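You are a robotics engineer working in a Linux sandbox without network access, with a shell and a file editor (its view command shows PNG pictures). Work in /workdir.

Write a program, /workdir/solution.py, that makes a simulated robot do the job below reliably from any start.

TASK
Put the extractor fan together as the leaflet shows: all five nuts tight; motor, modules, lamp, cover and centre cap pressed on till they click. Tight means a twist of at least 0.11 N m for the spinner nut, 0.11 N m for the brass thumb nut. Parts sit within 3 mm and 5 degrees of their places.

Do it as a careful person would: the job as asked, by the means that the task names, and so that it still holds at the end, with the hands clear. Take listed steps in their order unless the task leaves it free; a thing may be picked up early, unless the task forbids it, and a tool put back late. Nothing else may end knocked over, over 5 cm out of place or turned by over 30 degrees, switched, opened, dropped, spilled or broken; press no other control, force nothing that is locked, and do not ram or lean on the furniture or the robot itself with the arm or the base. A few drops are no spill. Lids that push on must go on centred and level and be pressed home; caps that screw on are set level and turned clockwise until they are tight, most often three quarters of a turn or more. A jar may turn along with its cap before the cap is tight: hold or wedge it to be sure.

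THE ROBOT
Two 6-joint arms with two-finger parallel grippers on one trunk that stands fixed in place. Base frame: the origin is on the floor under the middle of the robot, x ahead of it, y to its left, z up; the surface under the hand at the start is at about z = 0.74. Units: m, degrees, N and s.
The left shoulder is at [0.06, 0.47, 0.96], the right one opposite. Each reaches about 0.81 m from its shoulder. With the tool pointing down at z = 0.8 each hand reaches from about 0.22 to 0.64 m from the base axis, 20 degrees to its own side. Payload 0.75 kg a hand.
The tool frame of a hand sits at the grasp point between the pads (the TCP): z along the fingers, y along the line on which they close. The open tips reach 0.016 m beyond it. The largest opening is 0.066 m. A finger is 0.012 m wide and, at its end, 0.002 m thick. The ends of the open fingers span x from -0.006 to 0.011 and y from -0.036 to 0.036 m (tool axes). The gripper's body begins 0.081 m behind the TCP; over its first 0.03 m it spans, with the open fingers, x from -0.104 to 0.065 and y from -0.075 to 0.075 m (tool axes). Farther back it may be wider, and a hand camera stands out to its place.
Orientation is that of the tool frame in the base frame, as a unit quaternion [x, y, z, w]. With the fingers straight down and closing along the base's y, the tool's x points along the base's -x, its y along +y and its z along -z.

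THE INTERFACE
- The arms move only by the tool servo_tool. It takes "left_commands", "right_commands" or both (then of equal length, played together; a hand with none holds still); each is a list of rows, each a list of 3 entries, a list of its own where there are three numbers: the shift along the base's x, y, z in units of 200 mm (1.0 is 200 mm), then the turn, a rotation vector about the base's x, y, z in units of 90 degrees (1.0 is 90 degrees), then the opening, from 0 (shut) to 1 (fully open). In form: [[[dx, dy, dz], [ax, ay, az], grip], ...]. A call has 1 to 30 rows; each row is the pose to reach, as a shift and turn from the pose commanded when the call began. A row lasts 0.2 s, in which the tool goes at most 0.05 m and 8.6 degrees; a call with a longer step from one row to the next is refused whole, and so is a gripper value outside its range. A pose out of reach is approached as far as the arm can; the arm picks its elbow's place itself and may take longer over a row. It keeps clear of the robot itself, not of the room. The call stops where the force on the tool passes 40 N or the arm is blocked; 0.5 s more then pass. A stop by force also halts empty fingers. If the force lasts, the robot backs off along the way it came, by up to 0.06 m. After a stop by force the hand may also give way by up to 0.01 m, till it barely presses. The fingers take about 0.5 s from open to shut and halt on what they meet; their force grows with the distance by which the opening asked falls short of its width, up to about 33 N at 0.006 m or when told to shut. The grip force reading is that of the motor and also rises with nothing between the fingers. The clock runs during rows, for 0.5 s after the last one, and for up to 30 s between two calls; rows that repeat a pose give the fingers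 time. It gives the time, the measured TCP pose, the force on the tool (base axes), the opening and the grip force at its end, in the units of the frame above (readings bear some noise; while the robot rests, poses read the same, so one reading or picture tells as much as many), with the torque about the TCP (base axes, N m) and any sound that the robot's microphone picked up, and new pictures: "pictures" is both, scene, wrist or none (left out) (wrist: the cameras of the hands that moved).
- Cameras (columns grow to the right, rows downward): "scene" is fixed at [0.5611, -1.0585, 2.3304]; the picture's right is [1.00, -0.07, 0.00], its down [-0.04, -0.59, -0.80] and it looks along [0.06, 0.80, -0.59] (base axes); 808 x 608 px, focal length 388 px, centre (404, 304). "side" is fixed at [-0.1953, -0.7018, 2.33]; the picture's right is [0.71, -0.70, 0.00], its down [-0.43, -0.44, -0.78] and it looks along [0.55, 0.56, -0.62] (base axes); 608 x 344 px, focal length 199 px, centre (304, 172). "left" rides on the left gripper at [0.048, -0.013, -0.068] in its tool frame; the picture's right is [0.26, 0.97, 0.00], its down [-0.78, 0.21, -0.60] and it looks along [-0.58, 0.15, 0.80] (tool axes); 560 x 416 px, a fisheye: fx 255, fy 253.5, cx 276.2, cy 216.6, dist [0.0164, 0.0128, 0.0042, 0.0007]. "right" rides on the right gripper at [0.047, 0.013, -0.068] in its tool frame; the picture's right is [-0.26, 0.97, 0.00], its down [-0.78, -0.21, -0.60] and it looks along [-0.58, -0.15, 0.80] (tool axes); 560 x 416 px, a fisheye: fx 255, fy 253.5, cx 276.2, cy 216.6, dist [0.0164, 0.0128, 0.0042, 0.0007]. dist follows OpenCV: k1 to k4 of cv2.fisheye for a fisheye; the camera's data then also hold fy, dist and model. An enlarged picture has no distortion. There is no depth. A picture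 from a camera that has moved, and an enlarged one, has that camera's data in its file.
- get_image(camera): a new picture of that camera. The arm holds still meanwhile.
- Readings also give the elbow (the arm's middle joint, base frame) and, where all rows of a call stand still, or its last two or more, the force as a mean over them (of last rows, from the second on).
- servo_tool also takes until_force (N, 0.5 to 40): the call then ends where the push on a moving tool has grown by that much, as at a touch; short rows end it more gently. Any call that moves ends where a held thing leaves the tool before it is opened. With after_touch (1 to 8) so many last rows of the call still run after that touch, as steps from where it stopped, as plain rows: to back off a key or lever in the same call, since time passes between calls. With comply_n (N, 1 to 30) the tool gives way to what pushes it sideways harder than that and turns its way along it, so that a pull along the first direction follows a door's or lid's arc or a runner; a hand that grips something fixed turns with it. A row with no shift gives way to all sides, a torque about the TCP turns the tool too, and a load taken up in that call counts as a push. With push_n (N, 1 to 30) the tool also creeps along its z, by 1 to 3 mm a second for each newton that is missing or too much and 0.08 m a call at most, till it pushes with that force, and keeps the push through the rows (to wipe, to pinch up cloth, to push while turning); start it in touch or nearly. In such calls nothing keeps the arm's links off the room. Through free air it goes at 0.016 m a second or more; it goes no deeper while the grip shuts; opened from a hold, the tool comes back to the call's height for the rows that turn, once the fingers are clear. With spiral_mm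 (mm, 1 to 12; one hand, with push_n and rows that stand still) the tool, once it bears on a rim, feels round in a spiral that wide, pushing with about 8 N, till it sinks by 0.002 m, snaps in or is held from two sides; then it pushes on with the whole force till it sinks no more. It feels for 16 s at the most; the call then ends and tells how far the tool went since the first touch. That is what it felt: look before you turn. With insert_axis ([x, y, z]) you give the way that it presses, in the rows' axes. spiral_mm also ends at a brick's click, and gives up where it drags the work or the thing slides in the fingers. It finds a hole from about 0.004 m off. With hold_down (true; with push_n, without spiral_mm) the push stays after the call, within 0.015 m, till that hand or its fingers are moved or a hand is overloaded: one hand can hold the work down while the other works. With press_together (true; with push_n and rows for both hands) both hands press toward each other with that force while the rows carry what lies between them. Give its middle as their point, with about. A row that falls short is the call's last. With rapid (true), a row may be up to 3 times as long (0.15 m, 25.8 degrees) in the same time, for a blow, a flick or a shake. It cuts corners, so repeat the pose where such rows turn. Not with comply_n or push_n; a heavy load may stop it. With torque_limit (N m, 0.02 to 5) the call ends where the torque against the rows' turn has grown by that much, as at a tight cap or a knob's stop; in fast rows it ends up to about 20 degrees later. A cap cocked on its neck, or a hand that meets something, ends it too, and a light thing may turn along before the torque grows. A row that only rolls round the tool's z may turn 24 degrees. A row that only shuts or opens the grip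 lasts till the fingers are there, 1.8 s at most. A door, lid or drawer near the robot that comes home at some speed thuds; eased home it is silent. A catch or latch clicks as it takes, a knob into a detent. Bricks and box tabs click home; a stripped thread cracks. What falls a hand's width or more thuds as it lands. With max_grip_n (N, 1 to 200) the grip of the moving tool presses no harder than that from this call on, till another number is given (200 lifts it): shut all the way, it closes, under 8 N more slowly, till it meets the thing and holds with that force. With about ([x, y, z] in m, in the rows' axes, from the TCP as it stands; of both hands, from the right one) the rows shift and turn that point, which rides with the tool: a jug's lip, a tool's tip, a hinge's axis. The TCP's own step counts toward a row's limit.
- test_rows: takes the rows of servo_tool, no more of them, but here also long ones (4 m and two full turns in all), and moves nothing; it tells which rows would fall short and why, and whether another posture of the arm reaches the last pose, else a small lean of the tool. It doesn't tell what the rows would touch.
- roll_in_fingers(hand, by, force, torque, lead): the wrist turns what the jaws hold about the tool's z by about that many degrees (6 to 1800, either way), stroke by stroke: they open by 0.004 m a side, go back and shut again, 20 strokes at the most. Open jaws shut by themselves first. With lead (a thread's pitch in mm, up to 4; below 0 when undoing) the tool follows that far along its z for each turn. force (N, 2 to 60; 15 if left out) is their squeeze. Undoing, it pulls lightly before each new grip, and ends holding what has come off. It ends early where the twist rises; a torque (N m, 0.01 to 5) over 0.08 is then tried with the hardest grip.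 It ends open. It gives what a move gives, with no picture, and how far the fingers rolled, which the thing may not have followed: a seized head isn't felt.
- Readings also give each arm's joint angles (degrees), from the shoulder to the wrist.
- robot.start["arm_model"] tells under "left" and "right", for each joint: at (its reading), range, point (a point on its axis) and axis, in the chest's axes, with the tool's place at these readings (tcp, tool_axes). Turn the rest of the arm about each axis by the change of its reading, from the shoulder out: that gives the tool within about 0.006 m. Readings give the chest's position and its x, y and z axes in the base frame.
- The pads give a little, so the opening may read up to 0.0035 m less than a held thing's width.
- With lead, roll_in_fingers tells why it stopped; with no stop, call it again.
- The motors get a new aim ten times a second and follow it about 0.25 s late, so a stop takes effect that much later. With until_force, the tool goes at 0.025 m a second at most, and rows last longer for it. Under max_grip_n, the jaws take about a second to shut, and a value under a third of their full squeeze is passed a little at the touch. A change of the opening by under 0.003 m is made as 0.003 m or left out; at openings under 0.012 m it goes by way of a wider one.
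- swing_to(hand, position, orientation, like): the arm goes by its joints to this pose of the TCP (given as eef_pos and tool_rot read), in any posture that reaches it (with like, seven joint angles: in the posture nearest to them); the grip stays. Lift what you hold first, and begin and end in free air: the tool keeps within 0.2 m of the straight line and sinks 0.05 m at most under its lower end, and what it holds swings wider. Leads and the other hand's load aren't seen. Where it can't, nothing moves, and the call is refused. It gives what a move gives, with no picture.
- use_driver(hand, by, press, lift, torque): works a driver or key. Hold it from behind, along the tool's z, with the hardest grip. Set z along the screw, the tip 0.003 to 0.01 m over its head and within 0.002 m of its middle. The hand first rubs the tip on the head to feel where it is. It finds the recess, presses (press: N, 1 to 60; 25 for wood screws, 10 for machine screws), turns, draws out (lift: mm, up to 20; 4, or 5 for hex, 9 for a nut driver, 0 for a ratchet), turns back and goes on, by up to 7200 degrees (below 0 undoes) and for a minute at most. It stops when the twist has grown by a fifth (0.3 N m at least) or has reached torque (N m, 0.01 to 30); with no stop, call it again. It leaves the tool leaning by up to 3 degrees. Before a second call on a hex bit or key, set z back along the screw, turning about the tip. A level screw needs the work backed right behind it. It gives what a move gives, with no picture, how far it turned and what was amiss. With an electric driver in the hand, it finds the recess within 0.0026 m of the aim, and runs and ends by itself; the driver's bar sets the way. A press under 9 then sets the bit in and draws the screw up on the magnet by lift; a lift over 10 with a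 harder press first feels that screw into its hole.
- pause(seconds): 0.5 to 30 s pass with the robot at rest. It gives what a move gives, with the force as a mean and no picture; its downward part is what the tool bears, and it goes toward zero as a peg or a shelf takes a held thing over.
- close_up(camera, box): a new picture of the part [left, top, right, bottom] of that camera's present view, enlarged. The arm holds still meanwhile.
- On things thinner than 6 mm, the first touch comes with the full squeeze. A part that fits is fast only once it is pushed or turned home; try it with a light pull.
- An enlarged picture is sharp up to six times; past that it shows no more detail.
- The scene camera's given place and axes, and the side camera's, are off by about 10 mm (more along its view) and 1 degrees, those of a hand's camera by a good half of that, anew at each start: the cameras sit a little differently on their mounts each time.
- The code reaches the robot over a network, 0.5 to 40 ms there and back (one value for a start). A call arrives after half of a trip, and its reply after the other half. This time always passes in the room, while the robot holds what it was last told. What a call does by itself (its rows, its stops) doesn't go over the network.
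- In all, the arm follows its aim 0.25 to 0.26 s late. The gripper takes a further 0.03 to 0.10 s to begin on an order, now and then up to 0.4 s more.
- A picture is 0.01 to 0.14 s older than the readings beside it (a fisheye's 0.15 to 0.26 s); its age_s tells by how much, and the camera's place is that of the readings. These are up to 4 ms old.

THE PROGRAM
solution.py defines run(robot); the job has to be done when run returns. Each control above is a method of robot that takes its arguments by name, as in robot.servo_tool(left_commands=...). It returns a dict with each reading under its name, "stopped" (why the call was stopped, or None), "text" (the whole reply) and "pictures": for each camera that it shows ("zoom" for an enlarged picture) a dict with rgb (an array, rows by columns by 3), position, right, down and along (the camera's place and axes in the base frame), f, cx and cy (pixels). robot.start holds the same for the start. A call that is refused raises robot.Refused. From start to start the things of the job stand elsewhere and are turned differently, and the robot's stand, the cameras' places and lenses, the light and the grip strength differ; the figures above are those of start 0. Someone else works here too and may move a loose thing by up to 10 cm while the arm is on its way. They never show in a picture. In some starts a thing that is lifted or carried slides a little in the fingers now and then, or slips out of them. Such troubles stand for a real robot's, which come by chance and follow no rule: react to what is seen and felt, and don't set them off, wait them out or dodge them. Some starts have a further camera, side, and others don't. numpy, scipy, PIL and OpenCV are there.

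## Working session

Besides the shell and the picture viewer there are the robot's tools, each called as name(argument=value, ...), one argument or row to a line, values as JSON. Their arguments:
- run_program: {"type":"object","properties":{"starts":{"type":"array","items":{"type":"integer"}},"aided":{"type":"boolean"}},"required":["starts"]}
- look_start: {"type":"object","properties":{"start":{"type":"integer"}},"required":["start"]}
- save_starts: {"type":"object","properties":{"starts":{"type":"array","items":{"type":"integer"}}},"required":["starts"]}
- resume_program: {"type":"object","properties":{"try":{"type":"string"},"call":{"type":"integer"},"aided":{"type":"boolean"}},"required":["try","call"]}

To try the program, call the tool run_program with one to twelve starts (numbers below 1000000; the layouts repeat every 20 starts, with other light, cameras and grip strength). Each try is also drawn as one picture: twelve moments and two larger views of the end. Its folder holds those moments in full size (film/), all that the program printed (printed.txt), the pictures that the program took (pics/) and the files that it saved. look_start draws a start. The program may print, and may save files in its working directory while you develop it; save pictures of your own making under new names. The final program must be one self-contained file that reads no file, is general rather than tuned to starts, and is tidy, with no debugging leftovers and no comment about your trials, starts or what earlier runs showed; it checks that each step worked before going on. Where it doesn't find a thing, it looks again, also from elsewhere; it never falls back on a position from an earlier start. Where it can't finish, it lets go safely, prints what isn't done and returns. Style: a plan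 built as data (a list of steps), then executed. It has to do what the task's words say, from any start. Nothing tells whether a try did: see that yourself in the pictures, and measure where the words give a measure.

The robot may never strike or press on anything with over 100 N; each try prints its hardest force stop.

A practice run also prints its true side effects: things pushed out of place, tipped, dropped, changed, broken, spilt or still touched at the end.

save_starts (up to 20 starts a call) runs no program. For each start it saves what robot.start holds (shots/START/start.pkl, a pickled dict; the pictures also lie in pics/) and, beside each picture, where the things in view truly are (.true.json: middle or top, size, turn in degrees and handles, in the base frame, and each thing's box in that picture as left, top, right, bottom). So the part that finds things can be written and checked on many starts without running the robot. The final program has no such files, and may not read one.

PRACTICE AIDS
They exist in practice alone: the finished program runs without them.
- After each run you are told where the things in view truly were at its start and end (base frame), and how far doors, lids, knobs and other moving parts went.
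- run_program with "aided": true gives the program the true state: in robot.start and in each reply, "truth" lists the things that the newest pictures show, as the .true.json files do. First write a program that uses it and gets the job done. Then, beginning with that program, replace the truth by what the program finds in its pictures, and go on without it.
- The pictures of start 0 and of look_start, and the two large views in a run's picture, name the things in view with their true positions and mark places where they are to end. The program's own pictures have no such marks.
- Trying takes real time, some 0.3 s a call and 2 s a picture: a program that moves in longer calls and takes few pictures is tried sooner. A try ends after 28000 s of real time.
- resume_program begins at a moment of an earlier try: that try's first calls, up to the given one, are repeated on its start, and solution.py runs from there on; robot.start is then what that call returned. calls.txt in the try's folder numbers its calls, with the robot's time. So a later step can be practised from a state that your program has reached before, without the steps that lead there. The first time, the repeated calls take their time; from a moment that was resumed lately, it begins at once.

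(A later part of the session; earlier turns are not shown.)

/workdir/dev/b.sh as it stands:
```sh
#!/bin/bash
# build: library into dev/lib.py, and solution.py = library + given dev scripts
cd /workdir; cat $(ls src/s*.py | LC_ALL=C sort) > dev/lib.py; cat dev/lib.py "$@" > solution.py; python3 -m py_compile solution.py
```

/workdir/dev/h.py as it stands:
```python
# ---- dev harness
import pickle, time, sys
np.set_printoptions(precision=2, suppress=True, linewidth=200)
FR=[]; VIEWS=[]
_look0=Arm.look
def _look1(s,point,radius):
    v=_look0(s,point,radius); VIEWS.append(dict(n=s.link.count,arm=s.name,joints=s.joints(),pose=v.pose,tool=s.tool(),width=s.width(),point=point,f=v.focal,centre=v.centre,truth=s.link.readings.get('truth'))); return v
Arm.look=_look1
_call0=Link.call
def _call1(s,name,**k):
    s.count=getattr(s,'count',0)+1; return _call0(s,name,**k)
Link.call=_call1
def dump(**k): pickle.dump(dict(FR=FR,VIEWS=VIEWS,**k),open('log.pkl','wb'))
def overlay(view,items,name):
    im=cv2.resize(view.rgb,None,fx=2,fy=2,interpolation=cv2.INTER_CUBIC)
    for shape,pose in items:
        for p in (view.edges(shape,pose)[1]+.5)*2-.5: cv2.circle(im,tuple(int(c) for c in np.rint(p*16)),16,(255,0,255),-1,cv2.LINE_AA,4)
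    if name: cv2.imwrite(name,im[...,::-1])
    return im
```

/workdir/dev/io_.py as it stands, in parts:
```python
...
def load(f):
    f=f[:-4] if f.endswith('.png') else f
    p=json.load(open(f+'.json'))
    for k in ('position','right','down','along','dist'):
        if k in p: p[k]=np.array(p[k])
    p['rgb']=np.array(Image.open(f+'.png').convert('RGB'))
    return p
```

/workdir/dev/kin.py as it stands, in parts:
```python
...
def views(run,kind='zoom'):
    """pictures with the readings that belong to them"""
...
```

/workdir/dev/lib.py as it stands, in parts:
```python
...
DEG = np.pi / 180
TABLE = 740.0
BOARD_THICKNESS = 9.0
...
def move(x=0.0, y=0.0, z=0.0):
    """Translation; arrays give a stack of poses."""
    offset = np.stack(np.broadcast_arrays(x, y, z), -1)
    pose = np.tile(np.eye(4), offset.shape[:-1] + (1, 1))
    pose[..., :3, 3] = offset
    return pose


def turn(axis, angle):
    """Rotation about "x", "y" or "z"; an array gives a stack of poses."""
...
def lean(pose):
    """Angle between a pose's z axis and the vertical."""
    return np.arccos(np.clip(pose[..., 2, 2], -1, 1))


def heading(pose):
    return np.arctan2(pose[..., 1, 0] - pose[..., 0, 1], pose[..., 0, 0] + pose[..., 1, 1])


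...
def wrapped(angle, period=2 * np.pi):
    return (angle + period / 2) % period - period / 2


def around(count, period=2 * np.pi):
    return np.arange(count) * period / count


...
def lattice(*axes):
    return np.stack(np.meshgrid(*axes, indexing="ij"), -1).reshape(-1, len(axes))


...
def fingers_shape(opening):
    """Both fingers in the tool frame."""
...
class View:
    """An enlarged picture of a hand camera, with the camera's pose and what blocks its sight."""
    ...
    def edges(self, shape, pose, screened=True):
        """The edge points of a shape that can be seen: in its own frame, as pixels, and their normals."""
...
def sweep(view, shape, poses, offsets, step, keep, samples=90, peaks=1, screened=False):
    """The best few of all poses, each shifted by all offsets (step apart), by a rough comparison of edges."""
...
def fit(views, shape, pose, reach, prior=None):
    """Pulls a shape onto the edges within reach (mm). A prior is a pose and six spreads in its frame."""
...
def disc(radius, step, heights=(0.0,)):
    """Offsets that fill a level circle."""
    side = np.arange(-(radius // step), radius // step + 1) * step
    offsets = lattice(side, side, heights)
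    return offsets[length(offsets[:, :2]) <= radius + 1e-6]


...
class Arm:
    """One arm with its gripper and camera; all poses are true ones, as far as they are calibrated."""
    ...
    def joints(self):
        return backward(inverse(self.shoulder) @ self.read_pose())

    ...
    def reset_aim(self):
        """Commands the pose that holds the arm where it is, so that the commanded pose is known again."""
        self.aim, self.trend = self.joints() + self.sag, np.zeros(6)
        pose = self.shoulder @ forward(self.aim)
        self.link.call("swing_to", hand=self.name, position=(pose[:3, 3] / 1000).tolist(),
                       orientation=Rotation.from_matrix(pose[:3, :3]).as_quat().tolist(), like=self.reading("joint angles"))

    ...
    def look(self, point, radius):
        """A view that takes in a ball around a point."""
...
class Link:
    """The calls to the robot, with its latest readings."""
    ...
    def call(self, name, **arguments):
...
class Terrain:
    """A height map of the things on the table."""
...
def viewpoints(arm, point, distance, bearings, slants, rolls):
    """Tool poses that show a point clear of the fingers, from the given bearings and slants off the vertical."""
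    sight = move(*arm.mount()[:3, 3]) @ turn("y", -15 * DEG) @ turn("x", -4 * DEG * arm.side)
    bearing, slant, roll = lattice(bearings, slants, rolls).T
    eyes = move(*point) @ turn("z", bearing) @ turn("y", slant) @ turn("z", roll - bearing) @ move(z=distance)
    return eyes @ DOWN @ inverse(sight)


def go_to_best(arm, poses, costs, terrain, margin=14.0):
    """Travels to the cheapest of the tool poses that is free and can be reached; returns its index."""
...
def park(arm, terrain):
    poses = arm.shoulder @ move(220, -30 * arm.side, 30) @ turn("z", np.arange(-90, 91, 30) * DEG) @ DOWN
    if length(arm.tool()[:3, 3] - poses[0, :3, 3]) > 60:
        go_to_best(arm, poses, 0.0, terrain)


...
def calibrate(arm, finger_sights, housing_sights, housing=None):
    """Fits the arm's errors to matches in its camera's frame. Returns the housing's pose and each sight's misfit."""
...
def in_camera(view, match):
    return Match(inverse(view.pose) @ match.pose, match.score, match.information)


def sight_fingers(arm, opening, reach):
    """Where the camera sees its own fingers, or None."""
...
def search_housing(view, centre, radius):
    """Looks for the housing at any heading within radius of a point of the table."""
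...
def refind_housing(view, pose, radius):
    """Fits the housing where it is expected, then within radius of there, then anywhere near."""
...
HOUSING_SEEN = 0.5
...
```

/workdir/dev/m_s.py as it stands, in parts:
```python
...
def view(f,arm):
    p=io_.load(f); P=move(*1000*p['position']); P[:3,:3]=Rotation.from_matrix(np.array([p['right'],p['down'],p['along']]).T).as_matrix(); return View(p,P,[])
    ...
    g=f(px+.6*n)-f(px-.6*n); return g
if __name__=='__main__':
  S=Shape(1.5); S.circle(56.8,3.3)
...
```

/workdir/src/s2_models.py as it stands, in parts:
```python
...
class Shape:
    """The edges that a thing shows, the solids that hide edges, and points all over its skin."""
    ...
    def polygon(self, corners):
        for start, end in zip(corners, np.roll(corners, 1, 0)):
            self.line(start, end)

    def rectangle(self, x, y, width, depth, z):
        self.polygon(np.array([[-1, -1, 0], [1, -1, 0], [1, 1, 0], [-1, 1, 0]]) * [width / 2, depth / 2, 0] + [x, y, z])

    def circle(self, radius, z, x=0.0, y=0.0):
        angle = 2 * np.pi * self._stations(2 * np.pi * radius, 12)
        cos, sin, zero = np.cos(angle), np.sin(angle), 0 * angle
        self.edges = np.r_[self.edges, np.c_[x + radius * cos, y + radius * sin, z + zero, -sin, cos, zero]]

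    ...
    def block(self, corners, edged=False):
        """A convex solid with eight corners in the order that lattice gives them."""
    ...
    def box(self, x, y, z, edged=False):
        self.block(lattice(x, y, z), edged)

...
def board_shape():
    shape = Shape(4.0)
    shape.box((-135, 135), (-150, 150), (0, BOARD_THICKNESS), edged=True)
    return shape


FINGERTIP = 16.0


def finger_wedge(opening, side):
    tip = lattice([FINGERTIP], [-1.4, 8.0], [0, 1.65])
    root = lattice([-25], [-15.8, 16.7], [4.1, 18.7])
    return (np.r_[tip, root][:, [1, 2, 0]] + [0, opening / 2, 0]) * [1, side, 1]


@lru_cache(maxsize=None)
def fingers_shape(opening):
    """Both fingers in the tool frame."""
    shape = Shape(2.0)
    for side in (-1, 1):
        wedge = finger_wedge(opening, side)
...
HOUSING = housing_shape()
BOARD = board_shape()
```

View /workdir/pics/a.png

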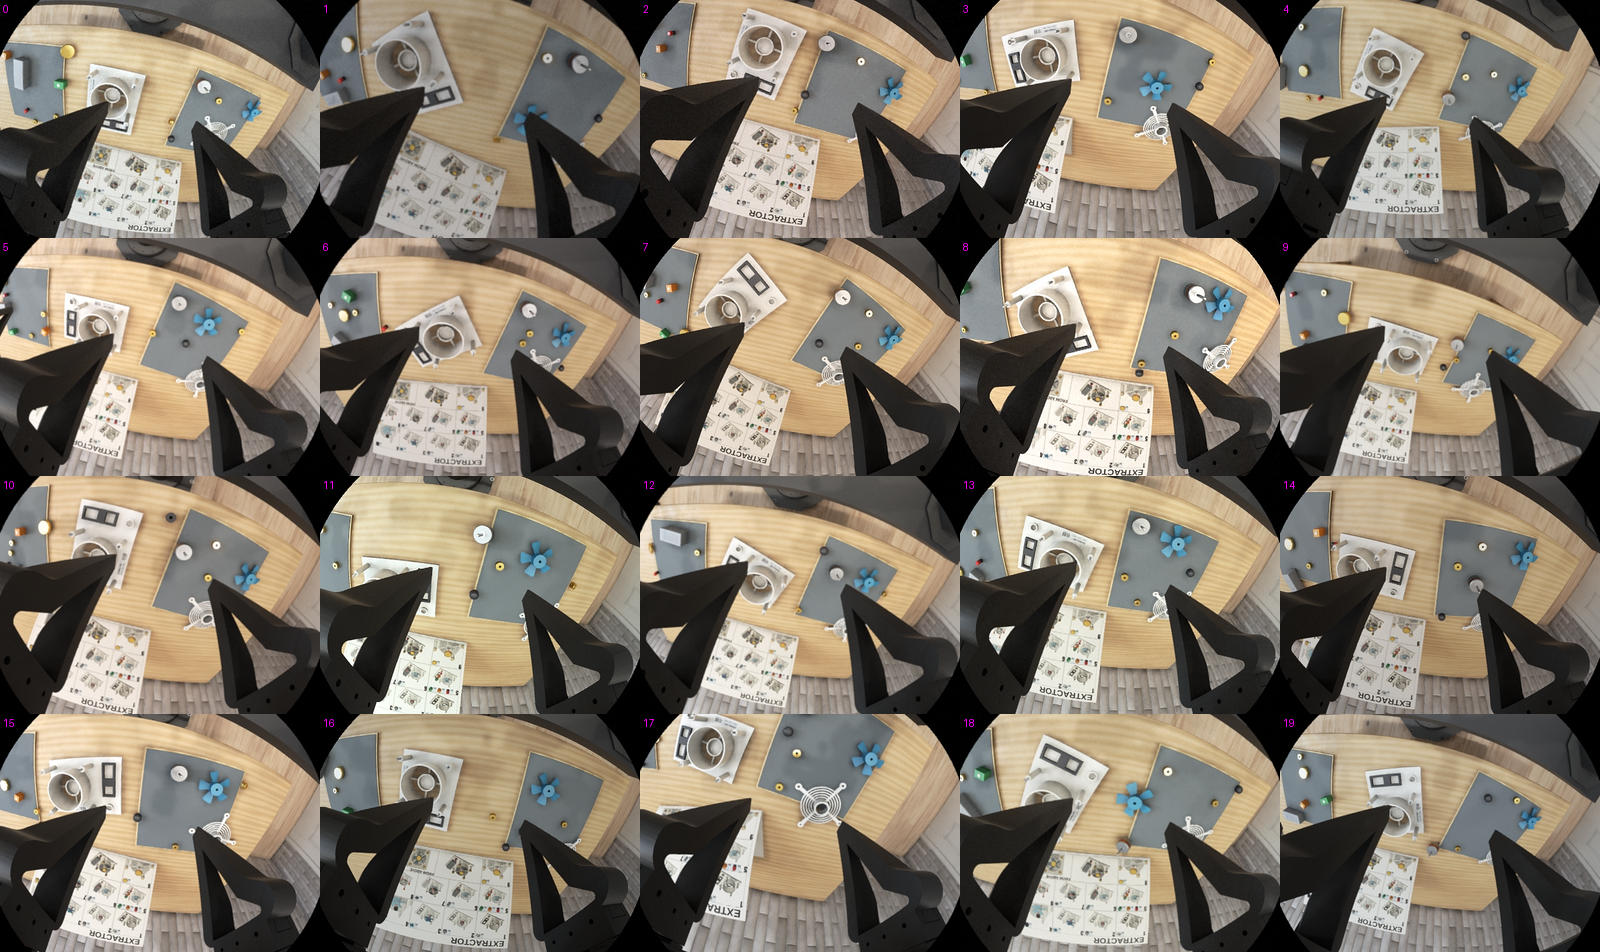

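```bash
cd /workdir; df -h . | tail -1; du -sh runs; python3 - <<'EOF'
s=open('src/s2_models.py').read()
s=s.replace('''    shape.box((-135, 135), (-150, 150), (0, BOARD_THICKNESS), edged=True)
    return shape
''','''    shape.box((-135, 135), (-150, 150), (0, BOARD_THICKNESS), edged=True)
    shape.rectangle(0, 0, 264, 294, BOARD_THICKNESS)
    return shape


def leaflet_shape():
    shape = Shape(5.0)
    shape.block(np.r_[lattice([-96, 96], [-210, 210], [0]), lattice([-2, 2], [-210, 210], [265])], edged=True)
    return shape


def unknown_shape():
    """Room for whatever stands on the table before it has been seen."""
    shape = Shape(8.0)
    shape.box((230, 600), (-650, 650), (0, 80))
    shape.box((580, 800), (-330, 430), (0, 270))
    return shape
''')
s=s.replace("BOARD = board_shape()\n","BOARD = board_shape()\nLEAFLET = leaflet_shape()\nUNKNOWN = unknown_shape()\n")
open('src/s2_models.py','w').write(s)
EOF
cat > dev/e23.py <<'EOF'
def bearing_home(arm, point):
    return np.arctan2(*(arm.shoulder[:3, 3] - point)[1::-1])
def view_from(arm, terrain, point, radius, distance, bearing=0.0, slant=20.0, roll=None):
    home = bearing_home(arm, point)
    bearings, slants = np.arange(-45, 46, 15), np.arange(-15, 31, 5)
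    rolls = np.arange(-180, 180, 30) if roll is None else roll + np.arange(-45, 46, 15)
    poses = viewpoints(arm, point, distance, home + (bearing + bearings) * DEG, (slant + slants) * DEG, home + np.pi + rolls * DEG)
    costs = np.square(lattice(bearings, slants, 0 * rolls if roll is None else rolls - roll) / [30, 15, 40]).sum(1)
    go_to_best(arm, poses, costs, terrain)
    return arm.look(point, radius)
def pack(v,**k): return dict(png=cv2.imencode('.png',v.rgb)[1],f=v.focal,cx=v.centre[0]+.5,cy=v.centre[1]+.5,pose=v.pose,tool=v.screens[0][1],**k)
def run(robot):
    link=Link(robot); arms=[Arm(link,n) for n in('left','right')]; terrain=Terrain([(UNKNOWN,move(z=TABLE))]); H=None; S={}; V=[]; T={}
    try:
      for arm in arms: arm.reset_aim()
      park(arms[1],terrain)
      for arm in arms:
        centre=np.array([440,0,770.]) if H is None else H[:3,3]+[0,0,30]
        go_to_best(arm,P:=viewpoints(arm,centre,400,[bearing_home(arm,centre)],np.arange(10,40,5)*DEG,around(24)),lean(P),terrain)
        fs=[]; out=arm.name
        for w,reach in((24,16),(66,5)):
            m=sight_fingers(arm,w,reach); out+=' f%.2f'%(m.score if m else 0)
            if m: fs.append(m); calibrate(arm,fs,[])
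        v=arm.look(centre,250); m=search_housing(v,centre,130) if H is None else refind_housing(v,H,50); out+=' h%.2f'%m.score
        hs=[(arm.joints(),in_camera(v,m))]; tie=H; H,mis=calibrate(arm,fs,hs)
        for dist,bear,slant,roll in ((260,0,25,0),(230,50,35,-50),(230,-50,35,60),(200,0,12,100),(300,0,45,-20),(220,0,15,-100)):
            v=view_from(arm,terrain,H[:3,3]+[0,0,30],135,dist,bear,slant,roll); m=refind_housing(v,H,25); out+=' %.2f'%m.score
            if m.score>HOUSING_SEEN: hs.append((arm.joints(),in_camera(v,m))); H,mis=calibrate(arm,fs,hs)
        if tie is not None: out+=' tie %s %.1f'%(np.round(H[:2,3]-tie[:2,3]),wrapped(heading(H)-heading(tie))/DEG); H,mis=calibrate(arm,fs,hs,tie)
        print(out,'mis',mis.max().round(1)); S[arm.name]=(arm.errors,H,fs,hs)
        if arm.side>0: V.append(pack(view_from(arm,terrain,np.array([690,55,840.]),300,420,-45,50,45),tag='leaflet'))
        for x,y in ((530,80),(330,80),(330,290),(530,290),(530,500),(330,500)):
            V.append(pack(view_from(arm,terrain,np.array([x,y*arm.side,750.]),155,290),tag='near',arm=arm.name))
            for t in link.readings.get('truth',[]): T[(t['name'],tuple(t['centre']))]=t
        V.append(pack(view_from(arm,terrain,np.array([420,330*arm.side,750.]),330,400,0,10),tag='board',arm=arm.name))
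        park(arm,terrain)
      for t in link.call('get_image',camera='scene')['truth']: T[(t['name'],tuple(t['centre']))]=t
    finally: pickle.dump(dict(V=V,T=list(T.values()),S={k:(e,h,[(m.pose,m.score,m.information) for m in f],[(q,m.pose,m.score,m.information) for q,m in s]) for k,(e,h,f,s) in S.items()}),open('survey.pkl','wb'))
EOF
dev/b.sh dev/h.py dev/e23.py
```

```text
/dev/vda        252G  2.1G   80G   3% /
581M	runs
```

run_program(
  starts=[0,4],
  aided=true,
)

```text
start 0: the program ran to its end; ended at 123 s after 74 calls; force stops 0; side effects: none; picture: runs/044_start0/film.png
truly, at the start (base frame, m): fan housing middle [0.442, -0.027, 0.779], turned -2.0 degrees; impeller middle [0.349, 0.444, 0.761], turned 164.0 degrees; fan grille middle [0.486, 0.338, 0.761], turned 177.0 degrees; fan motor middle [0.321, 0.216, 0.78], turned -125.0 degrees; spinner nut middle [0.534, 0.189, 0.758], turned 126.0 degrees; timer module middle [0.4, -0.192, 0.764], turned 178.0 degrees; humidity sensor middle [0.322, -0.421, 0.764], turned -19.0 degrees; pilot lamp middle [0.528, -0.367, 0.761], turned 161.0 degrees; terminal cover middle [0.381, -0.351, 0.767], turned -99.0 degrees; brass thumb nut middle [0.354, 0.291, 0.755], turned 48.0 degrees; brass thumb nut middle [0.468, 0.169, 0.75], turned 173.0 degrees; brass thumb nut middle [0.531, -0.23, 0.755], turned 30.0 degrees; brass thumb nut middle [0.577, -0.34, 0.755], turned -90.0 degrees; brass centre cap middle [0.303, -0.175, 0.752], turned 33.0 degrees; fan fittings board middle [0.433, -0.327, 0.744], turned -93.0 degrees; fan parts board middle [0.435, 0.319, 0.744], turned -93.0 degrees
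truly, at the end (base frame, m): fan housing middle [0.442, -0.027, 0.779], turned -2.0 degrees; impeller middle [0.349, 0.444, 0.761], turned 164.0 degrees; fan grille middle [0.486, 0.338, 0.761], turned 177.0 degrees; fan motor middle [0.321, 0.216, 0.78], turned -125.0 degrees; spinner nut middle [0.534, 0.189, 0.758], turned 126.0 degrees; timer module middle [0.4, -0.192, 0.764], turned 178.0 degrees; humidity sensor middle [0.322, -0.421, 0.764], turned -19.0 degrees; pilot lamp middle [0.528, -0.367, 0.761], turned 161.0 degrees; terminal cover middle [0.381, -0.351, 0.767], turned -99.0 degrees; brass thumb nut middle [0.354, 0.291, 0.755], turned 48.0 degrees; brass thumb nut middle [0.468, 0.169, 0.75], turned 173.0 degrees; brass thumb nut middle [0.531, -0.23, 0.755], turned 30.0 degrees; brass thumb nut middle [0.577, -0.34, 0.755], turned -90.0 degrees; brass centre cap middle [0.303, -0.175, 0.752], turned 33.0 degrees; fan fittings board middle [0.433, -0.327, 0.744], turned -93.0 degrees; fan parts board middle [0.435, 0.319, 0.744], turned -93.0 degrees
left f0.75 f0.66 h0.68 0.67 0.66 0.66 0.67 0.65 0.67 mis 7.8
right f0.60 f0.69 h0.64 0.68 0.66 0.64 0.68 0.65 0.67 tie [3. 7.] 0.8 mis 10.2

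start 4: the program ran to its end; ended at 128 s after 74 calls; force stops 0; side effects: none; picture: runs/044_start4/film.png
truly, at the start (base frame, m): fan housing middle [0.441, 0.122, 0.779], turned -15.0 degrees; impeller middle [0.363, 0.561, 0.761], turned 69.0 degrees; fan grille middle [0.575, 0.505, 0.76], turned 179.0 degrees; fan motor middle [0.466, 0.332, 0.78], turned -166.0 degrees; spinner nut middle [0.276, 0.319, 0.753], turned -1.0 degrees; timer module middle [0.346, -0.305, 0.762], turned -137.0 degrees; humidity sensor middle [0.286, -0.291, 0.764], turned -178.0 degrees; pilot lamp middle [0.566, -0.101, 0.761], turned 33.0 degrees; terminal cover middle [0.509, -0.307, 0.764], turned 69.0 degrees; brass thumb nut middle [0.352, 0.442, 0.755], turned -75.0 degrees; brass thumb nut middle [0.389, 0.361, 0.755], turned 131.0 degrees; brass thumb nut middle [0.329, -0.172, 0.755], turned -175.0 degrees; brass thumb nut middle [0.59, -0.179, 0.746], turned -167.0 degrees; brass centre cap middle [0.474, -0.17, 0.756], turned 35.0 degrees; fan fittings board middle [0.419, -0.159, 0.744], turned -87.0 degrees; fan parts board middle [0.413, 0.464, 0.744], turned -90.0 degrees
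truly, at the end (base frame, m): fan housing middle [0.441, 0.122, 0.779], turned -15.0 degrees; impeller middle [0.363, 0.561, 0.761], turned 69.0 degrees; fan grille middle [0.575, 0.505, 0.76], turned 179.0 degrees; fan motor middle [0.466, 0.332, 0.78], turned -166.0 degrees; spinner nut middle [0.276, 0.319, 0.753], turned -1.0 degrees; timer module middle [0.346, -0.305, 0.762], turned -137.0 degrees; humidity sensor middle [0.286, -0.291, 0.764], turned -178.0 degrees; pilot lamp middle [0.566, -0.101, 0.761], turned 33.0 degrees; terminal cover middle [0.509, -0.307, 0.764], turned 69.0 degrees; brass thumb nut middle [0.352, 0.442, 0.755], turned -75.0 degrees; brass thumb nut middle [0.389, 0.361, 0.755], turned 131.0 degrees; brass thumb nut middle [0.329, -0.172, 0.755], turned -175.0 degrees; brass thumb nut middle [0.59, -0.179, 0.746], turned -167.0 degrees; brass centre cap middle [0.474, -0.17, 0.756], turned 35.0 degrees; fan parts board middle [0.413, 0.464, 0.744], turned -90.0 degrees; fan fittings board middle [0.419, -0.159, 0.744], turned -87.0 degrees
left f0.75 f0.68 h0.66 0.69 0.63 0.66 0.64 0.66 0.64 mis 4.0
right f0.67 f0.64 h0.52 0.58 0.60 0.61 0.62 0.58 0.63 tie [10.  0.] -0.2 mis 4.0
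```

```bash
cd /workdir; cat > dev/sv.py <<'EOF'
from lib import *
import pickle,glob,time
np.set_printoptions(precision=2,suppress=True,linewidth=200)
def unpack(d):
    return View(dict(rgb=cv2.imdecode(d['png'],1),f=d['f'],cx=d['cx'],cy=d['cy']),d['pose'],[(fingers_shape(d.get('width',66)),d['tool'])])
def survey_data(s):
    return pickle.load(open(sorted(glob.glob('/workdir/runs/*_start%d/survey.pkl'%s))[-1],'rb'))
def sheet(ims,cols,size,out='/workdir/pics/a.png'):
    ims=[cv2.resize(m,(size,size),interpolation=cv2.INTER_AREA) for m in ims]; ims+=[0*ims[0]]*(-len(ims)%cols)
    cv2.imwrite(out,np.vstack([np.hstack(ims[i:i+cols]) for i in range(0,len(ims),cols)])[...,::-1])
EOF
cd dev; rm -f ../pics/a.png; python3 -c "
from sv import *
sheet([unpack(d).rgb for d in survey_data(4)['V']],5,320)"
```

```text
(no output)
```

View /workdir/pics/a.png

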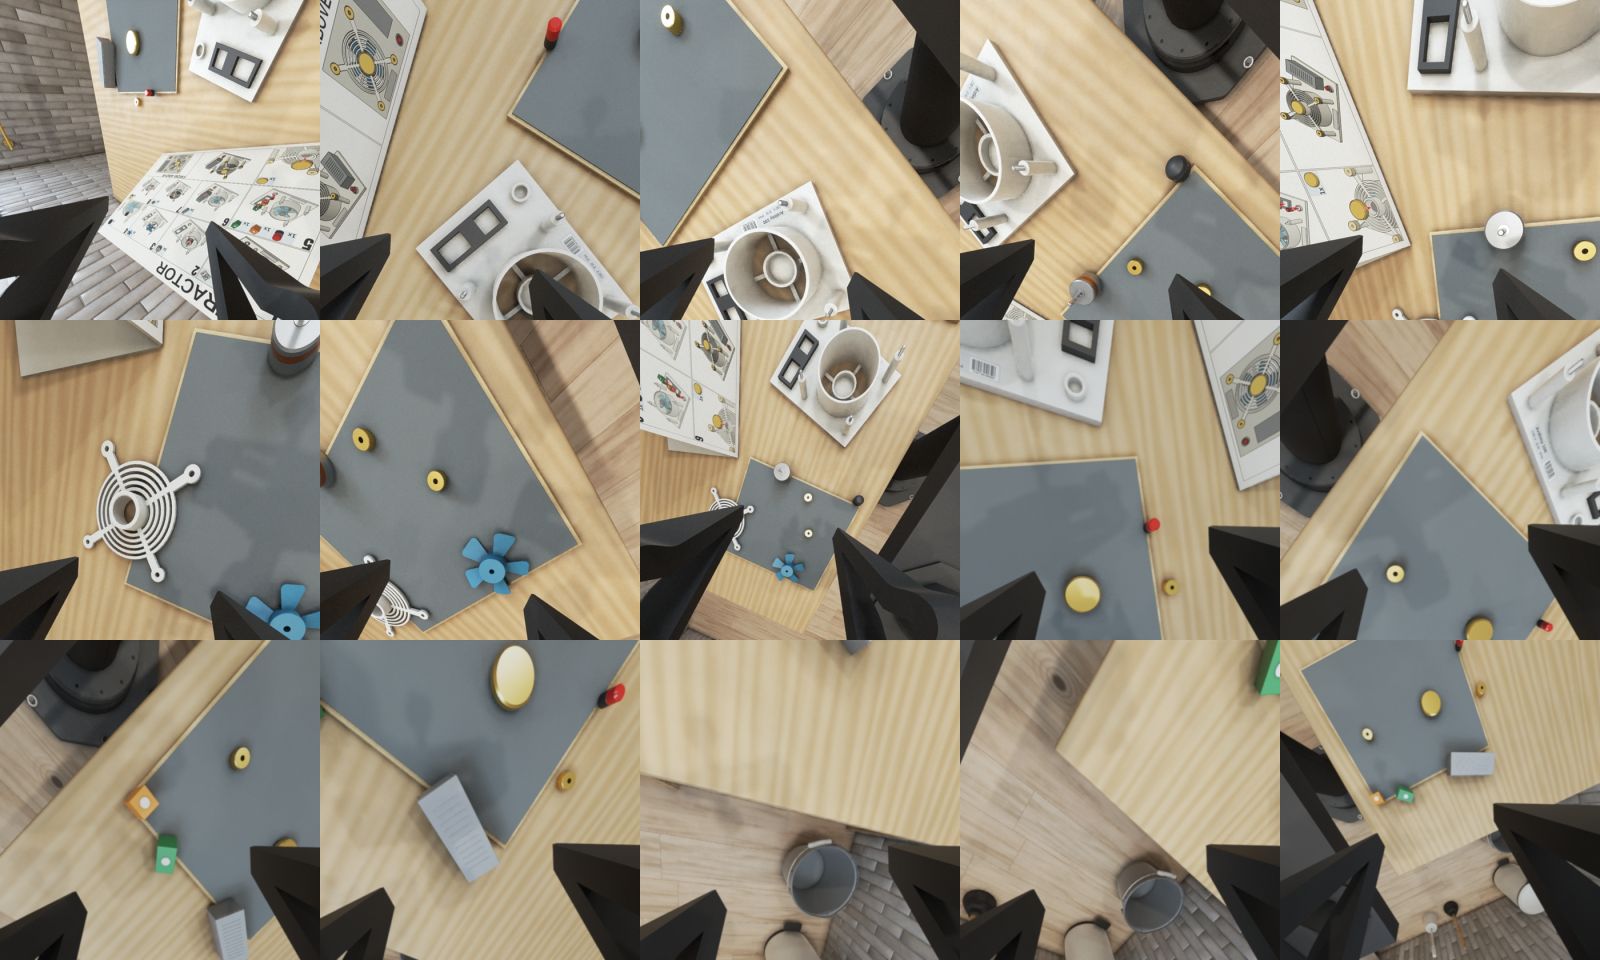

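```bash
cd /workdir; cat > dev/t1.py <<'EOF'
from sv import *
import sys
def overlay(view,items):
    im=view.rgb.copy()
    for shape,pose in items:
        for p in view.edges(shape,pose)[1]: cv2.circle(im,tuple(int(c) for c in np.rint(p*16)),16,(255,0,255),-1,cv2.LINE_AA,4)
    return im
def on_table(pose):
    return move(pose[0, 3], pose[1, 3], TABLE) @ turn("z", heading(pose))
FLAT = np.array([50, 50, 0.07, 0.0007, 0.0007, 1])
def search_flat(views, shape, centre, radius, headings):
    poses = move(*centre, TABLE) @ turn("z", headings)
    found = sweep(views[0], shape, poses, disc(radius, 9.0), 9.0, 6, samples=200, peaks=2)
    return max((fit(views, shape, pose, 14.0, (pose, FLAT)) for pose in found), key=lambda match: match.score)
if __name__=='__main__':
  ims=[]
  for s in map(int,sys.argv[1:]):
    D=survey_data(s); t0=time.time(); out=str(s)
    for d in D['V']:
        if d['tag']=='near': continue
        v=unpack(d)
        if d['tag']=='board': S=BOARD; m=search_flat([v],S,(420,330*(1 if d['arm']=='left' else -1)),210,around(45,np.pi))
        else: S=LEAFLET; m=search_flat([v],S,(720,55),170,np.arange(-20,21,4)*DEG)
        out+=' %s %.2f %s %.1f'%(d['tag'],m.score,m.pose[:2,3].round(),heading(m.pose)/DEG); ims.append(overlay(v,[(S,m.pose)]))
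    print(out,'%.1fs'%(time.time()-t0))
  sheet(ims[:18],3 if len(ims)<9 else 6,520 if len(ims)<9 else 266)
EOF
cd dev; rm -f ../pics/a.png; python3 t1.py 0 4
```

```text
0 leaflet 0.42 [783.  44.] -5.0 board 0.40 [427. 315.] 86.2 board 0.47 [ 421. -332.] 87.2 0.9s
4 leaflet 0.39 [790. 182.] 16.1 board 0.46 [404. 468.] 90.1 board 0.41 [ 419. -155.] 93.3 0.8s
```

View /workdir/pics/a.png

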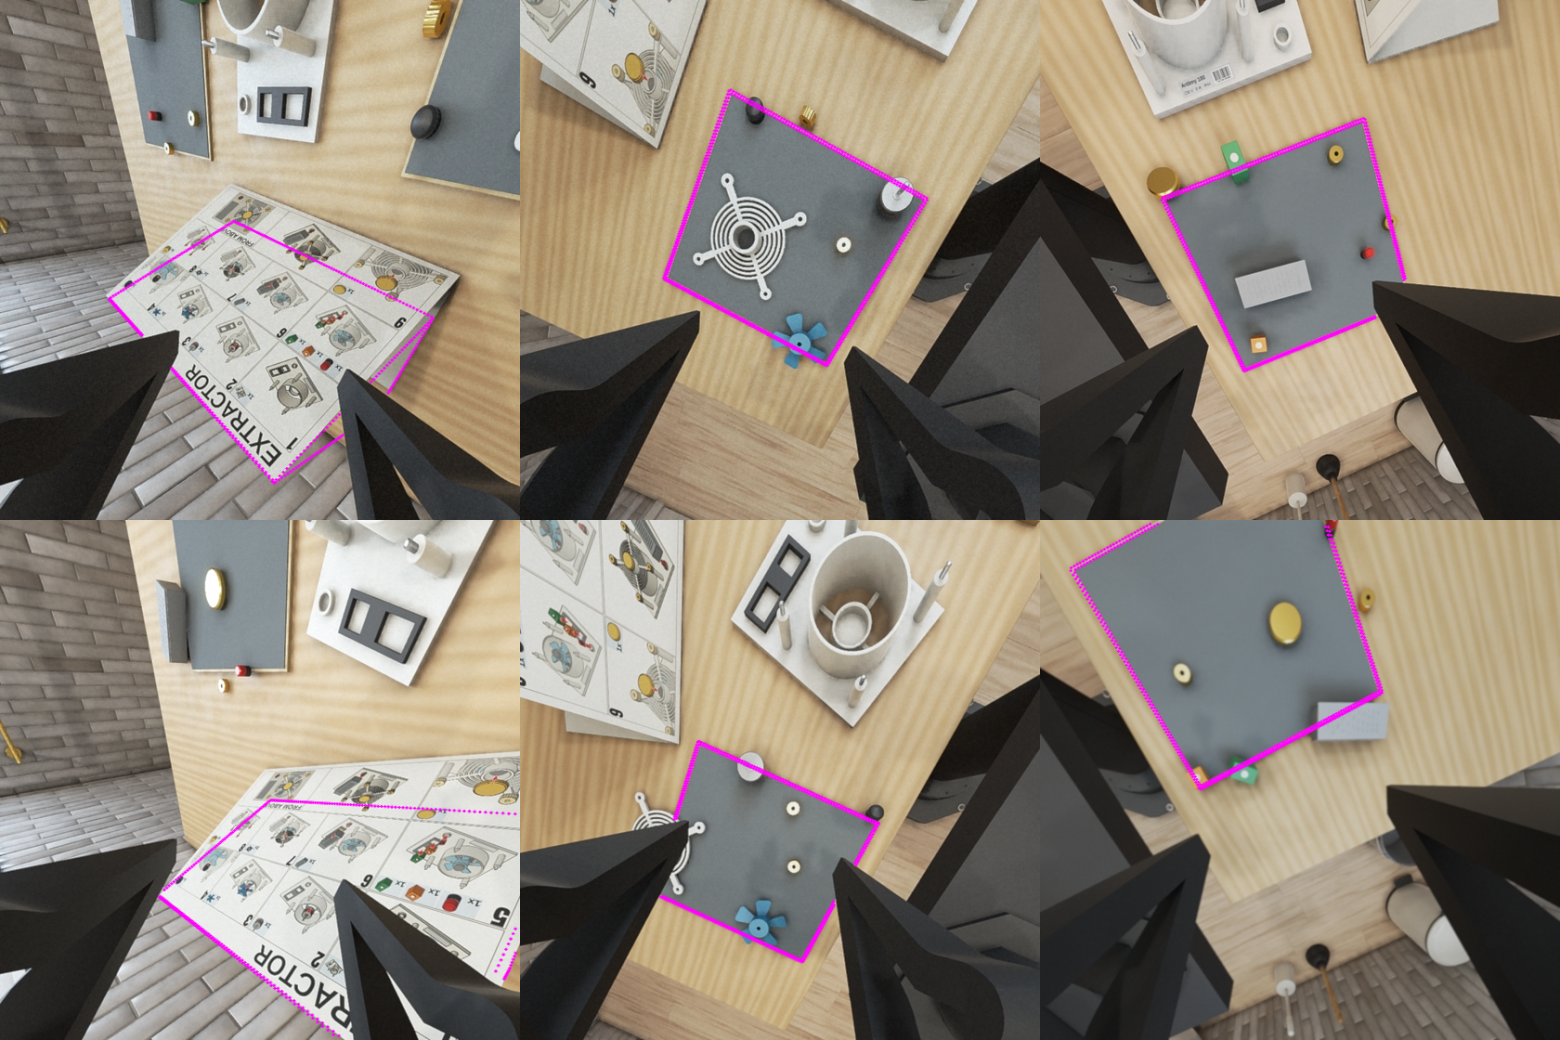

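```bash
cd /workdir/dev; cat > t2.py <<'EOF'
from t1 import *
import copy
def plain(v):
    v=copy.copy(v); v._fields={}; v.lab=cv2.GaussianBlur(cv2.cvtColor(cv2.medianBlur(cv2.morphologyEx(v.rgb,cv2.MORPH_CLOSE,np.ones((9,9))),9).astype(np.float32)/255,cv2.COLOR_RGB2Lab),(0,0),.9); return v
ims=[]
for s in(0,4):
    D=survey_data(s); V=[plain(unpack(d)) for d in D['V'] if d['tag']!='near']; best=None
    for off in(30,40,50,60,70):
      for h in (258,265):
        S=Shape(5.); S.block(np.r_[lattice([-96,96],[-210,210],[0]),lattice([off-1,off+1],[-210,210],[h])],edged=True)
        m=search_flat(V,S,(720,55),170,np.arange(-20,21,4)*DEG); print(s,off,h,'%.2f'%m.score,m.pose[:2,3],heading(m.pose)/DEG)
        if best is None or m.score>best[0].score: best=(m,S)
    ims+=[overlay(v,[(best[1],best[0].pose)]) for v in V]; print([t for t in D['T'] if 'leaf' in t['name']])
sheet(ims,3,400)
EOF
rm -f ../pics/a.png; python3 t2.py
```

```text
0 30 258 0.32 [724.93  50.07] -5.8381460675789985
0 30 265 0.33 [753.16  46.59] -4.805840821541024
0 40 258 0.34 [724.93  50.06] -5.825387676627943
0 40 265 0.35 [724.96  50.07] -5.824844887934356
0 50 258 0.35 [724.85  49.92] -5.850502694910359
0 50 265 0.37 [724.94  49.99] -5.8340902576709
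0 60 258 0.38 [724.92  49.76] -5.75261947387739
0 60 265 0.48 [724.89  49.87] -5.746147344035023
0 70 258 0.39 [725.    49.55] -5.721049365604046
0 70 265 0.36 [724.87  49.58] -5.750313496405733
[{'name': 'fan leaflet', 'centre': [0.732, 0.058, 0.873], 'size': [0.42, 0.193, 0.265], 'yaw': -95.0, 'tilt': 0, 'foot_top_z': [0.74, 1.005]}]
4 30 258 0.34 [773.65 178.56] 16.217332687926685
4 30 265 0.36 [758.68 179.87] 17.013522248580948
4 40 258 0.34 [762.59 178.86] 16.94549571696438
4 40 265 0.30 [749.8  174.65] 15.825816487415523
4 50 258 0.29 [763.01 142.33] 16.25621407809975
4 50 265 0.46 [738.57 174.37] 16.570595800869363
4 60 258 0.32 [750.82 147.19] 16.352047639008447
4 60 265 0.41 [731.68 171.82] 15.448321658351533
4 70 258 0.49 [733.59 172.45] 16.33117189672447
4 70 265 0.39 [720.25 170.63] 16.341927863873668
[{'name': 'fan leaflet', 'centre': [0.741, 0.167, 0.873], 'size': [0.42, 0.193, 0.265], 'yaw': -74.0, 'tilt': 0, 'foot_top_z': [0.74, 1.005]}]
```

View /workdir/pics/a.png

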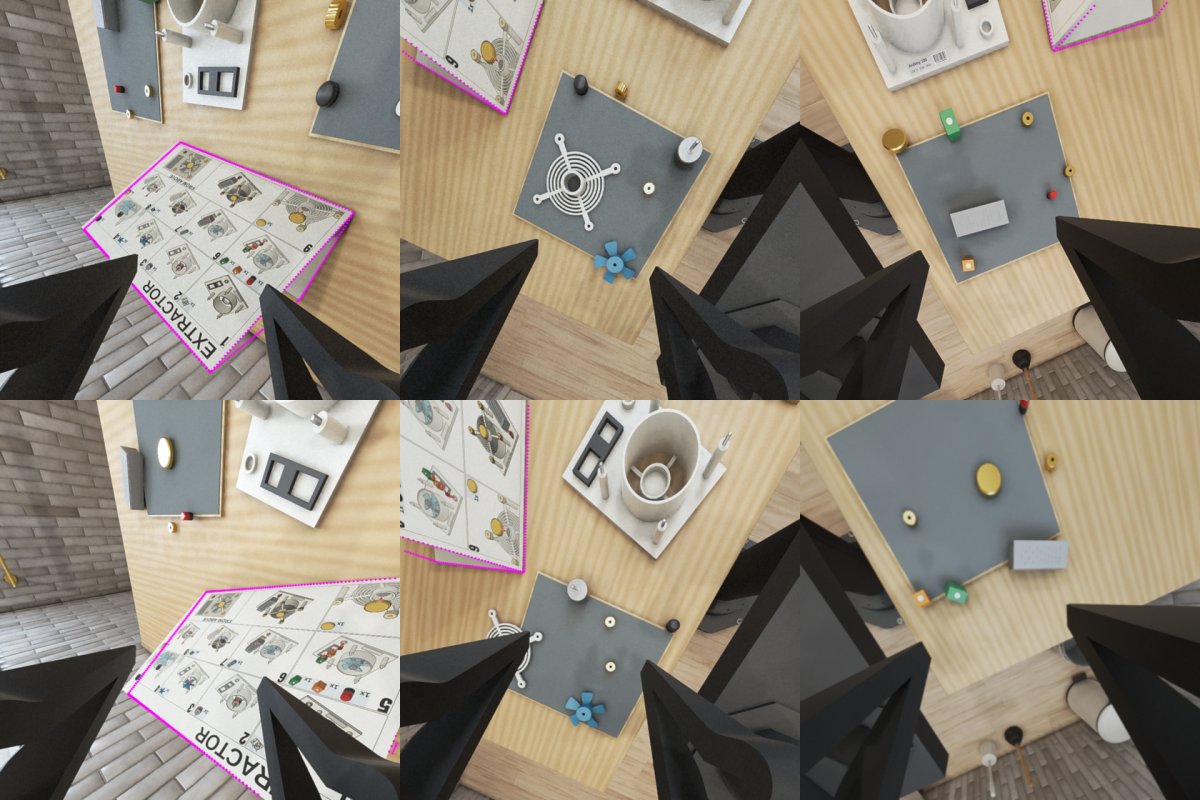

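```bash
cd /workdir; python3 - <<'EOF'
s=open('src/s2_models.py').read()
s=s.replace('''    shape.block(np.r_[lattice([-96, 96], [-210, 210], [0]), lattice([-2, 2], [-210, 210], [265])], edged=True)
''','''    shape.block(np.r_[lattice([-96, 96], [-210, 210], [0]), lattice([57, 60], [-210, 210], [265])])
    shape.polygon(np.array([[-96, -210, 0], [-96, 210, 0], [57, 210, 265], [57, -210, 265]]))
''')
s=s.replace("shape.box((580, 800), (-330, 430), (0, 270))","shape.block(np.r_[lattice([560, 820], [-350, 450], [0]), lattice([690, 820], [-350, 450], [270])])")
open('src/s2_models.py','w').write(s)
s=open('dev/e23.py').read()
a=s.index("        if arm.side>0: V.append"); b=s.index("        park(arm,terrain)\n      for t")
s=s[:a]+'''        if arm.side>0: V.append(pack(view_from(arm,terrain,np.array([700,H[1,3]+30,840.]),320,440,-45,50,45),tag='leaflet'))
        c=np.array([420,H[1,3]+330*arm.side,750.]); v=view_from(arm,terrain,c,300,400,0,10); V.append(pack(v,tag='board',arm=arm.name)); m=search_flat([v],BOARD,c[:2],140,around(45,np.pi)); print('board %.2f'%m.score,m.pose[:2,3])
        for x,y in ((-90,-80),(90,-80),(90,80),(-90,80)):
            V.append(pack(view_from(arm,terrain,m.pose[:3,3]+[x,y*arm.side,10],150,290),tag='near',arm=arm.name))
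            for t in link.readings.get('truth',[]): T[(t['name'],tuple(t['centre']))]=t
'''+s[b:]
s='''FLAT = np.array([50, 50, 0.07, 0.0007, 0.0007, 1])
def search_flat(views, shape, centre, radius, headings):
    poses = move(*centre, TABLE) @ turn("z", headings)
    found = sweep(views[0], shape, poses, disc(radius, 9.0), 9.0, 6, samples=200, peaks=2)
    return max((fit(views, shape, pose, 14.0, (pose, FLAT)) for pose in found), key=lambda match: match.score)
'''+s
s=s.replace("v=arm.look(centre,250); m=","v=arm.look(centre,250); V.append(pack(v,tag='housing',arm=arm.name)); m=")
open('dev/e23.py','w').write(s)
EOF
dev/b.sh dev/h.py dev/e23.py
```

```text
(no output)
```

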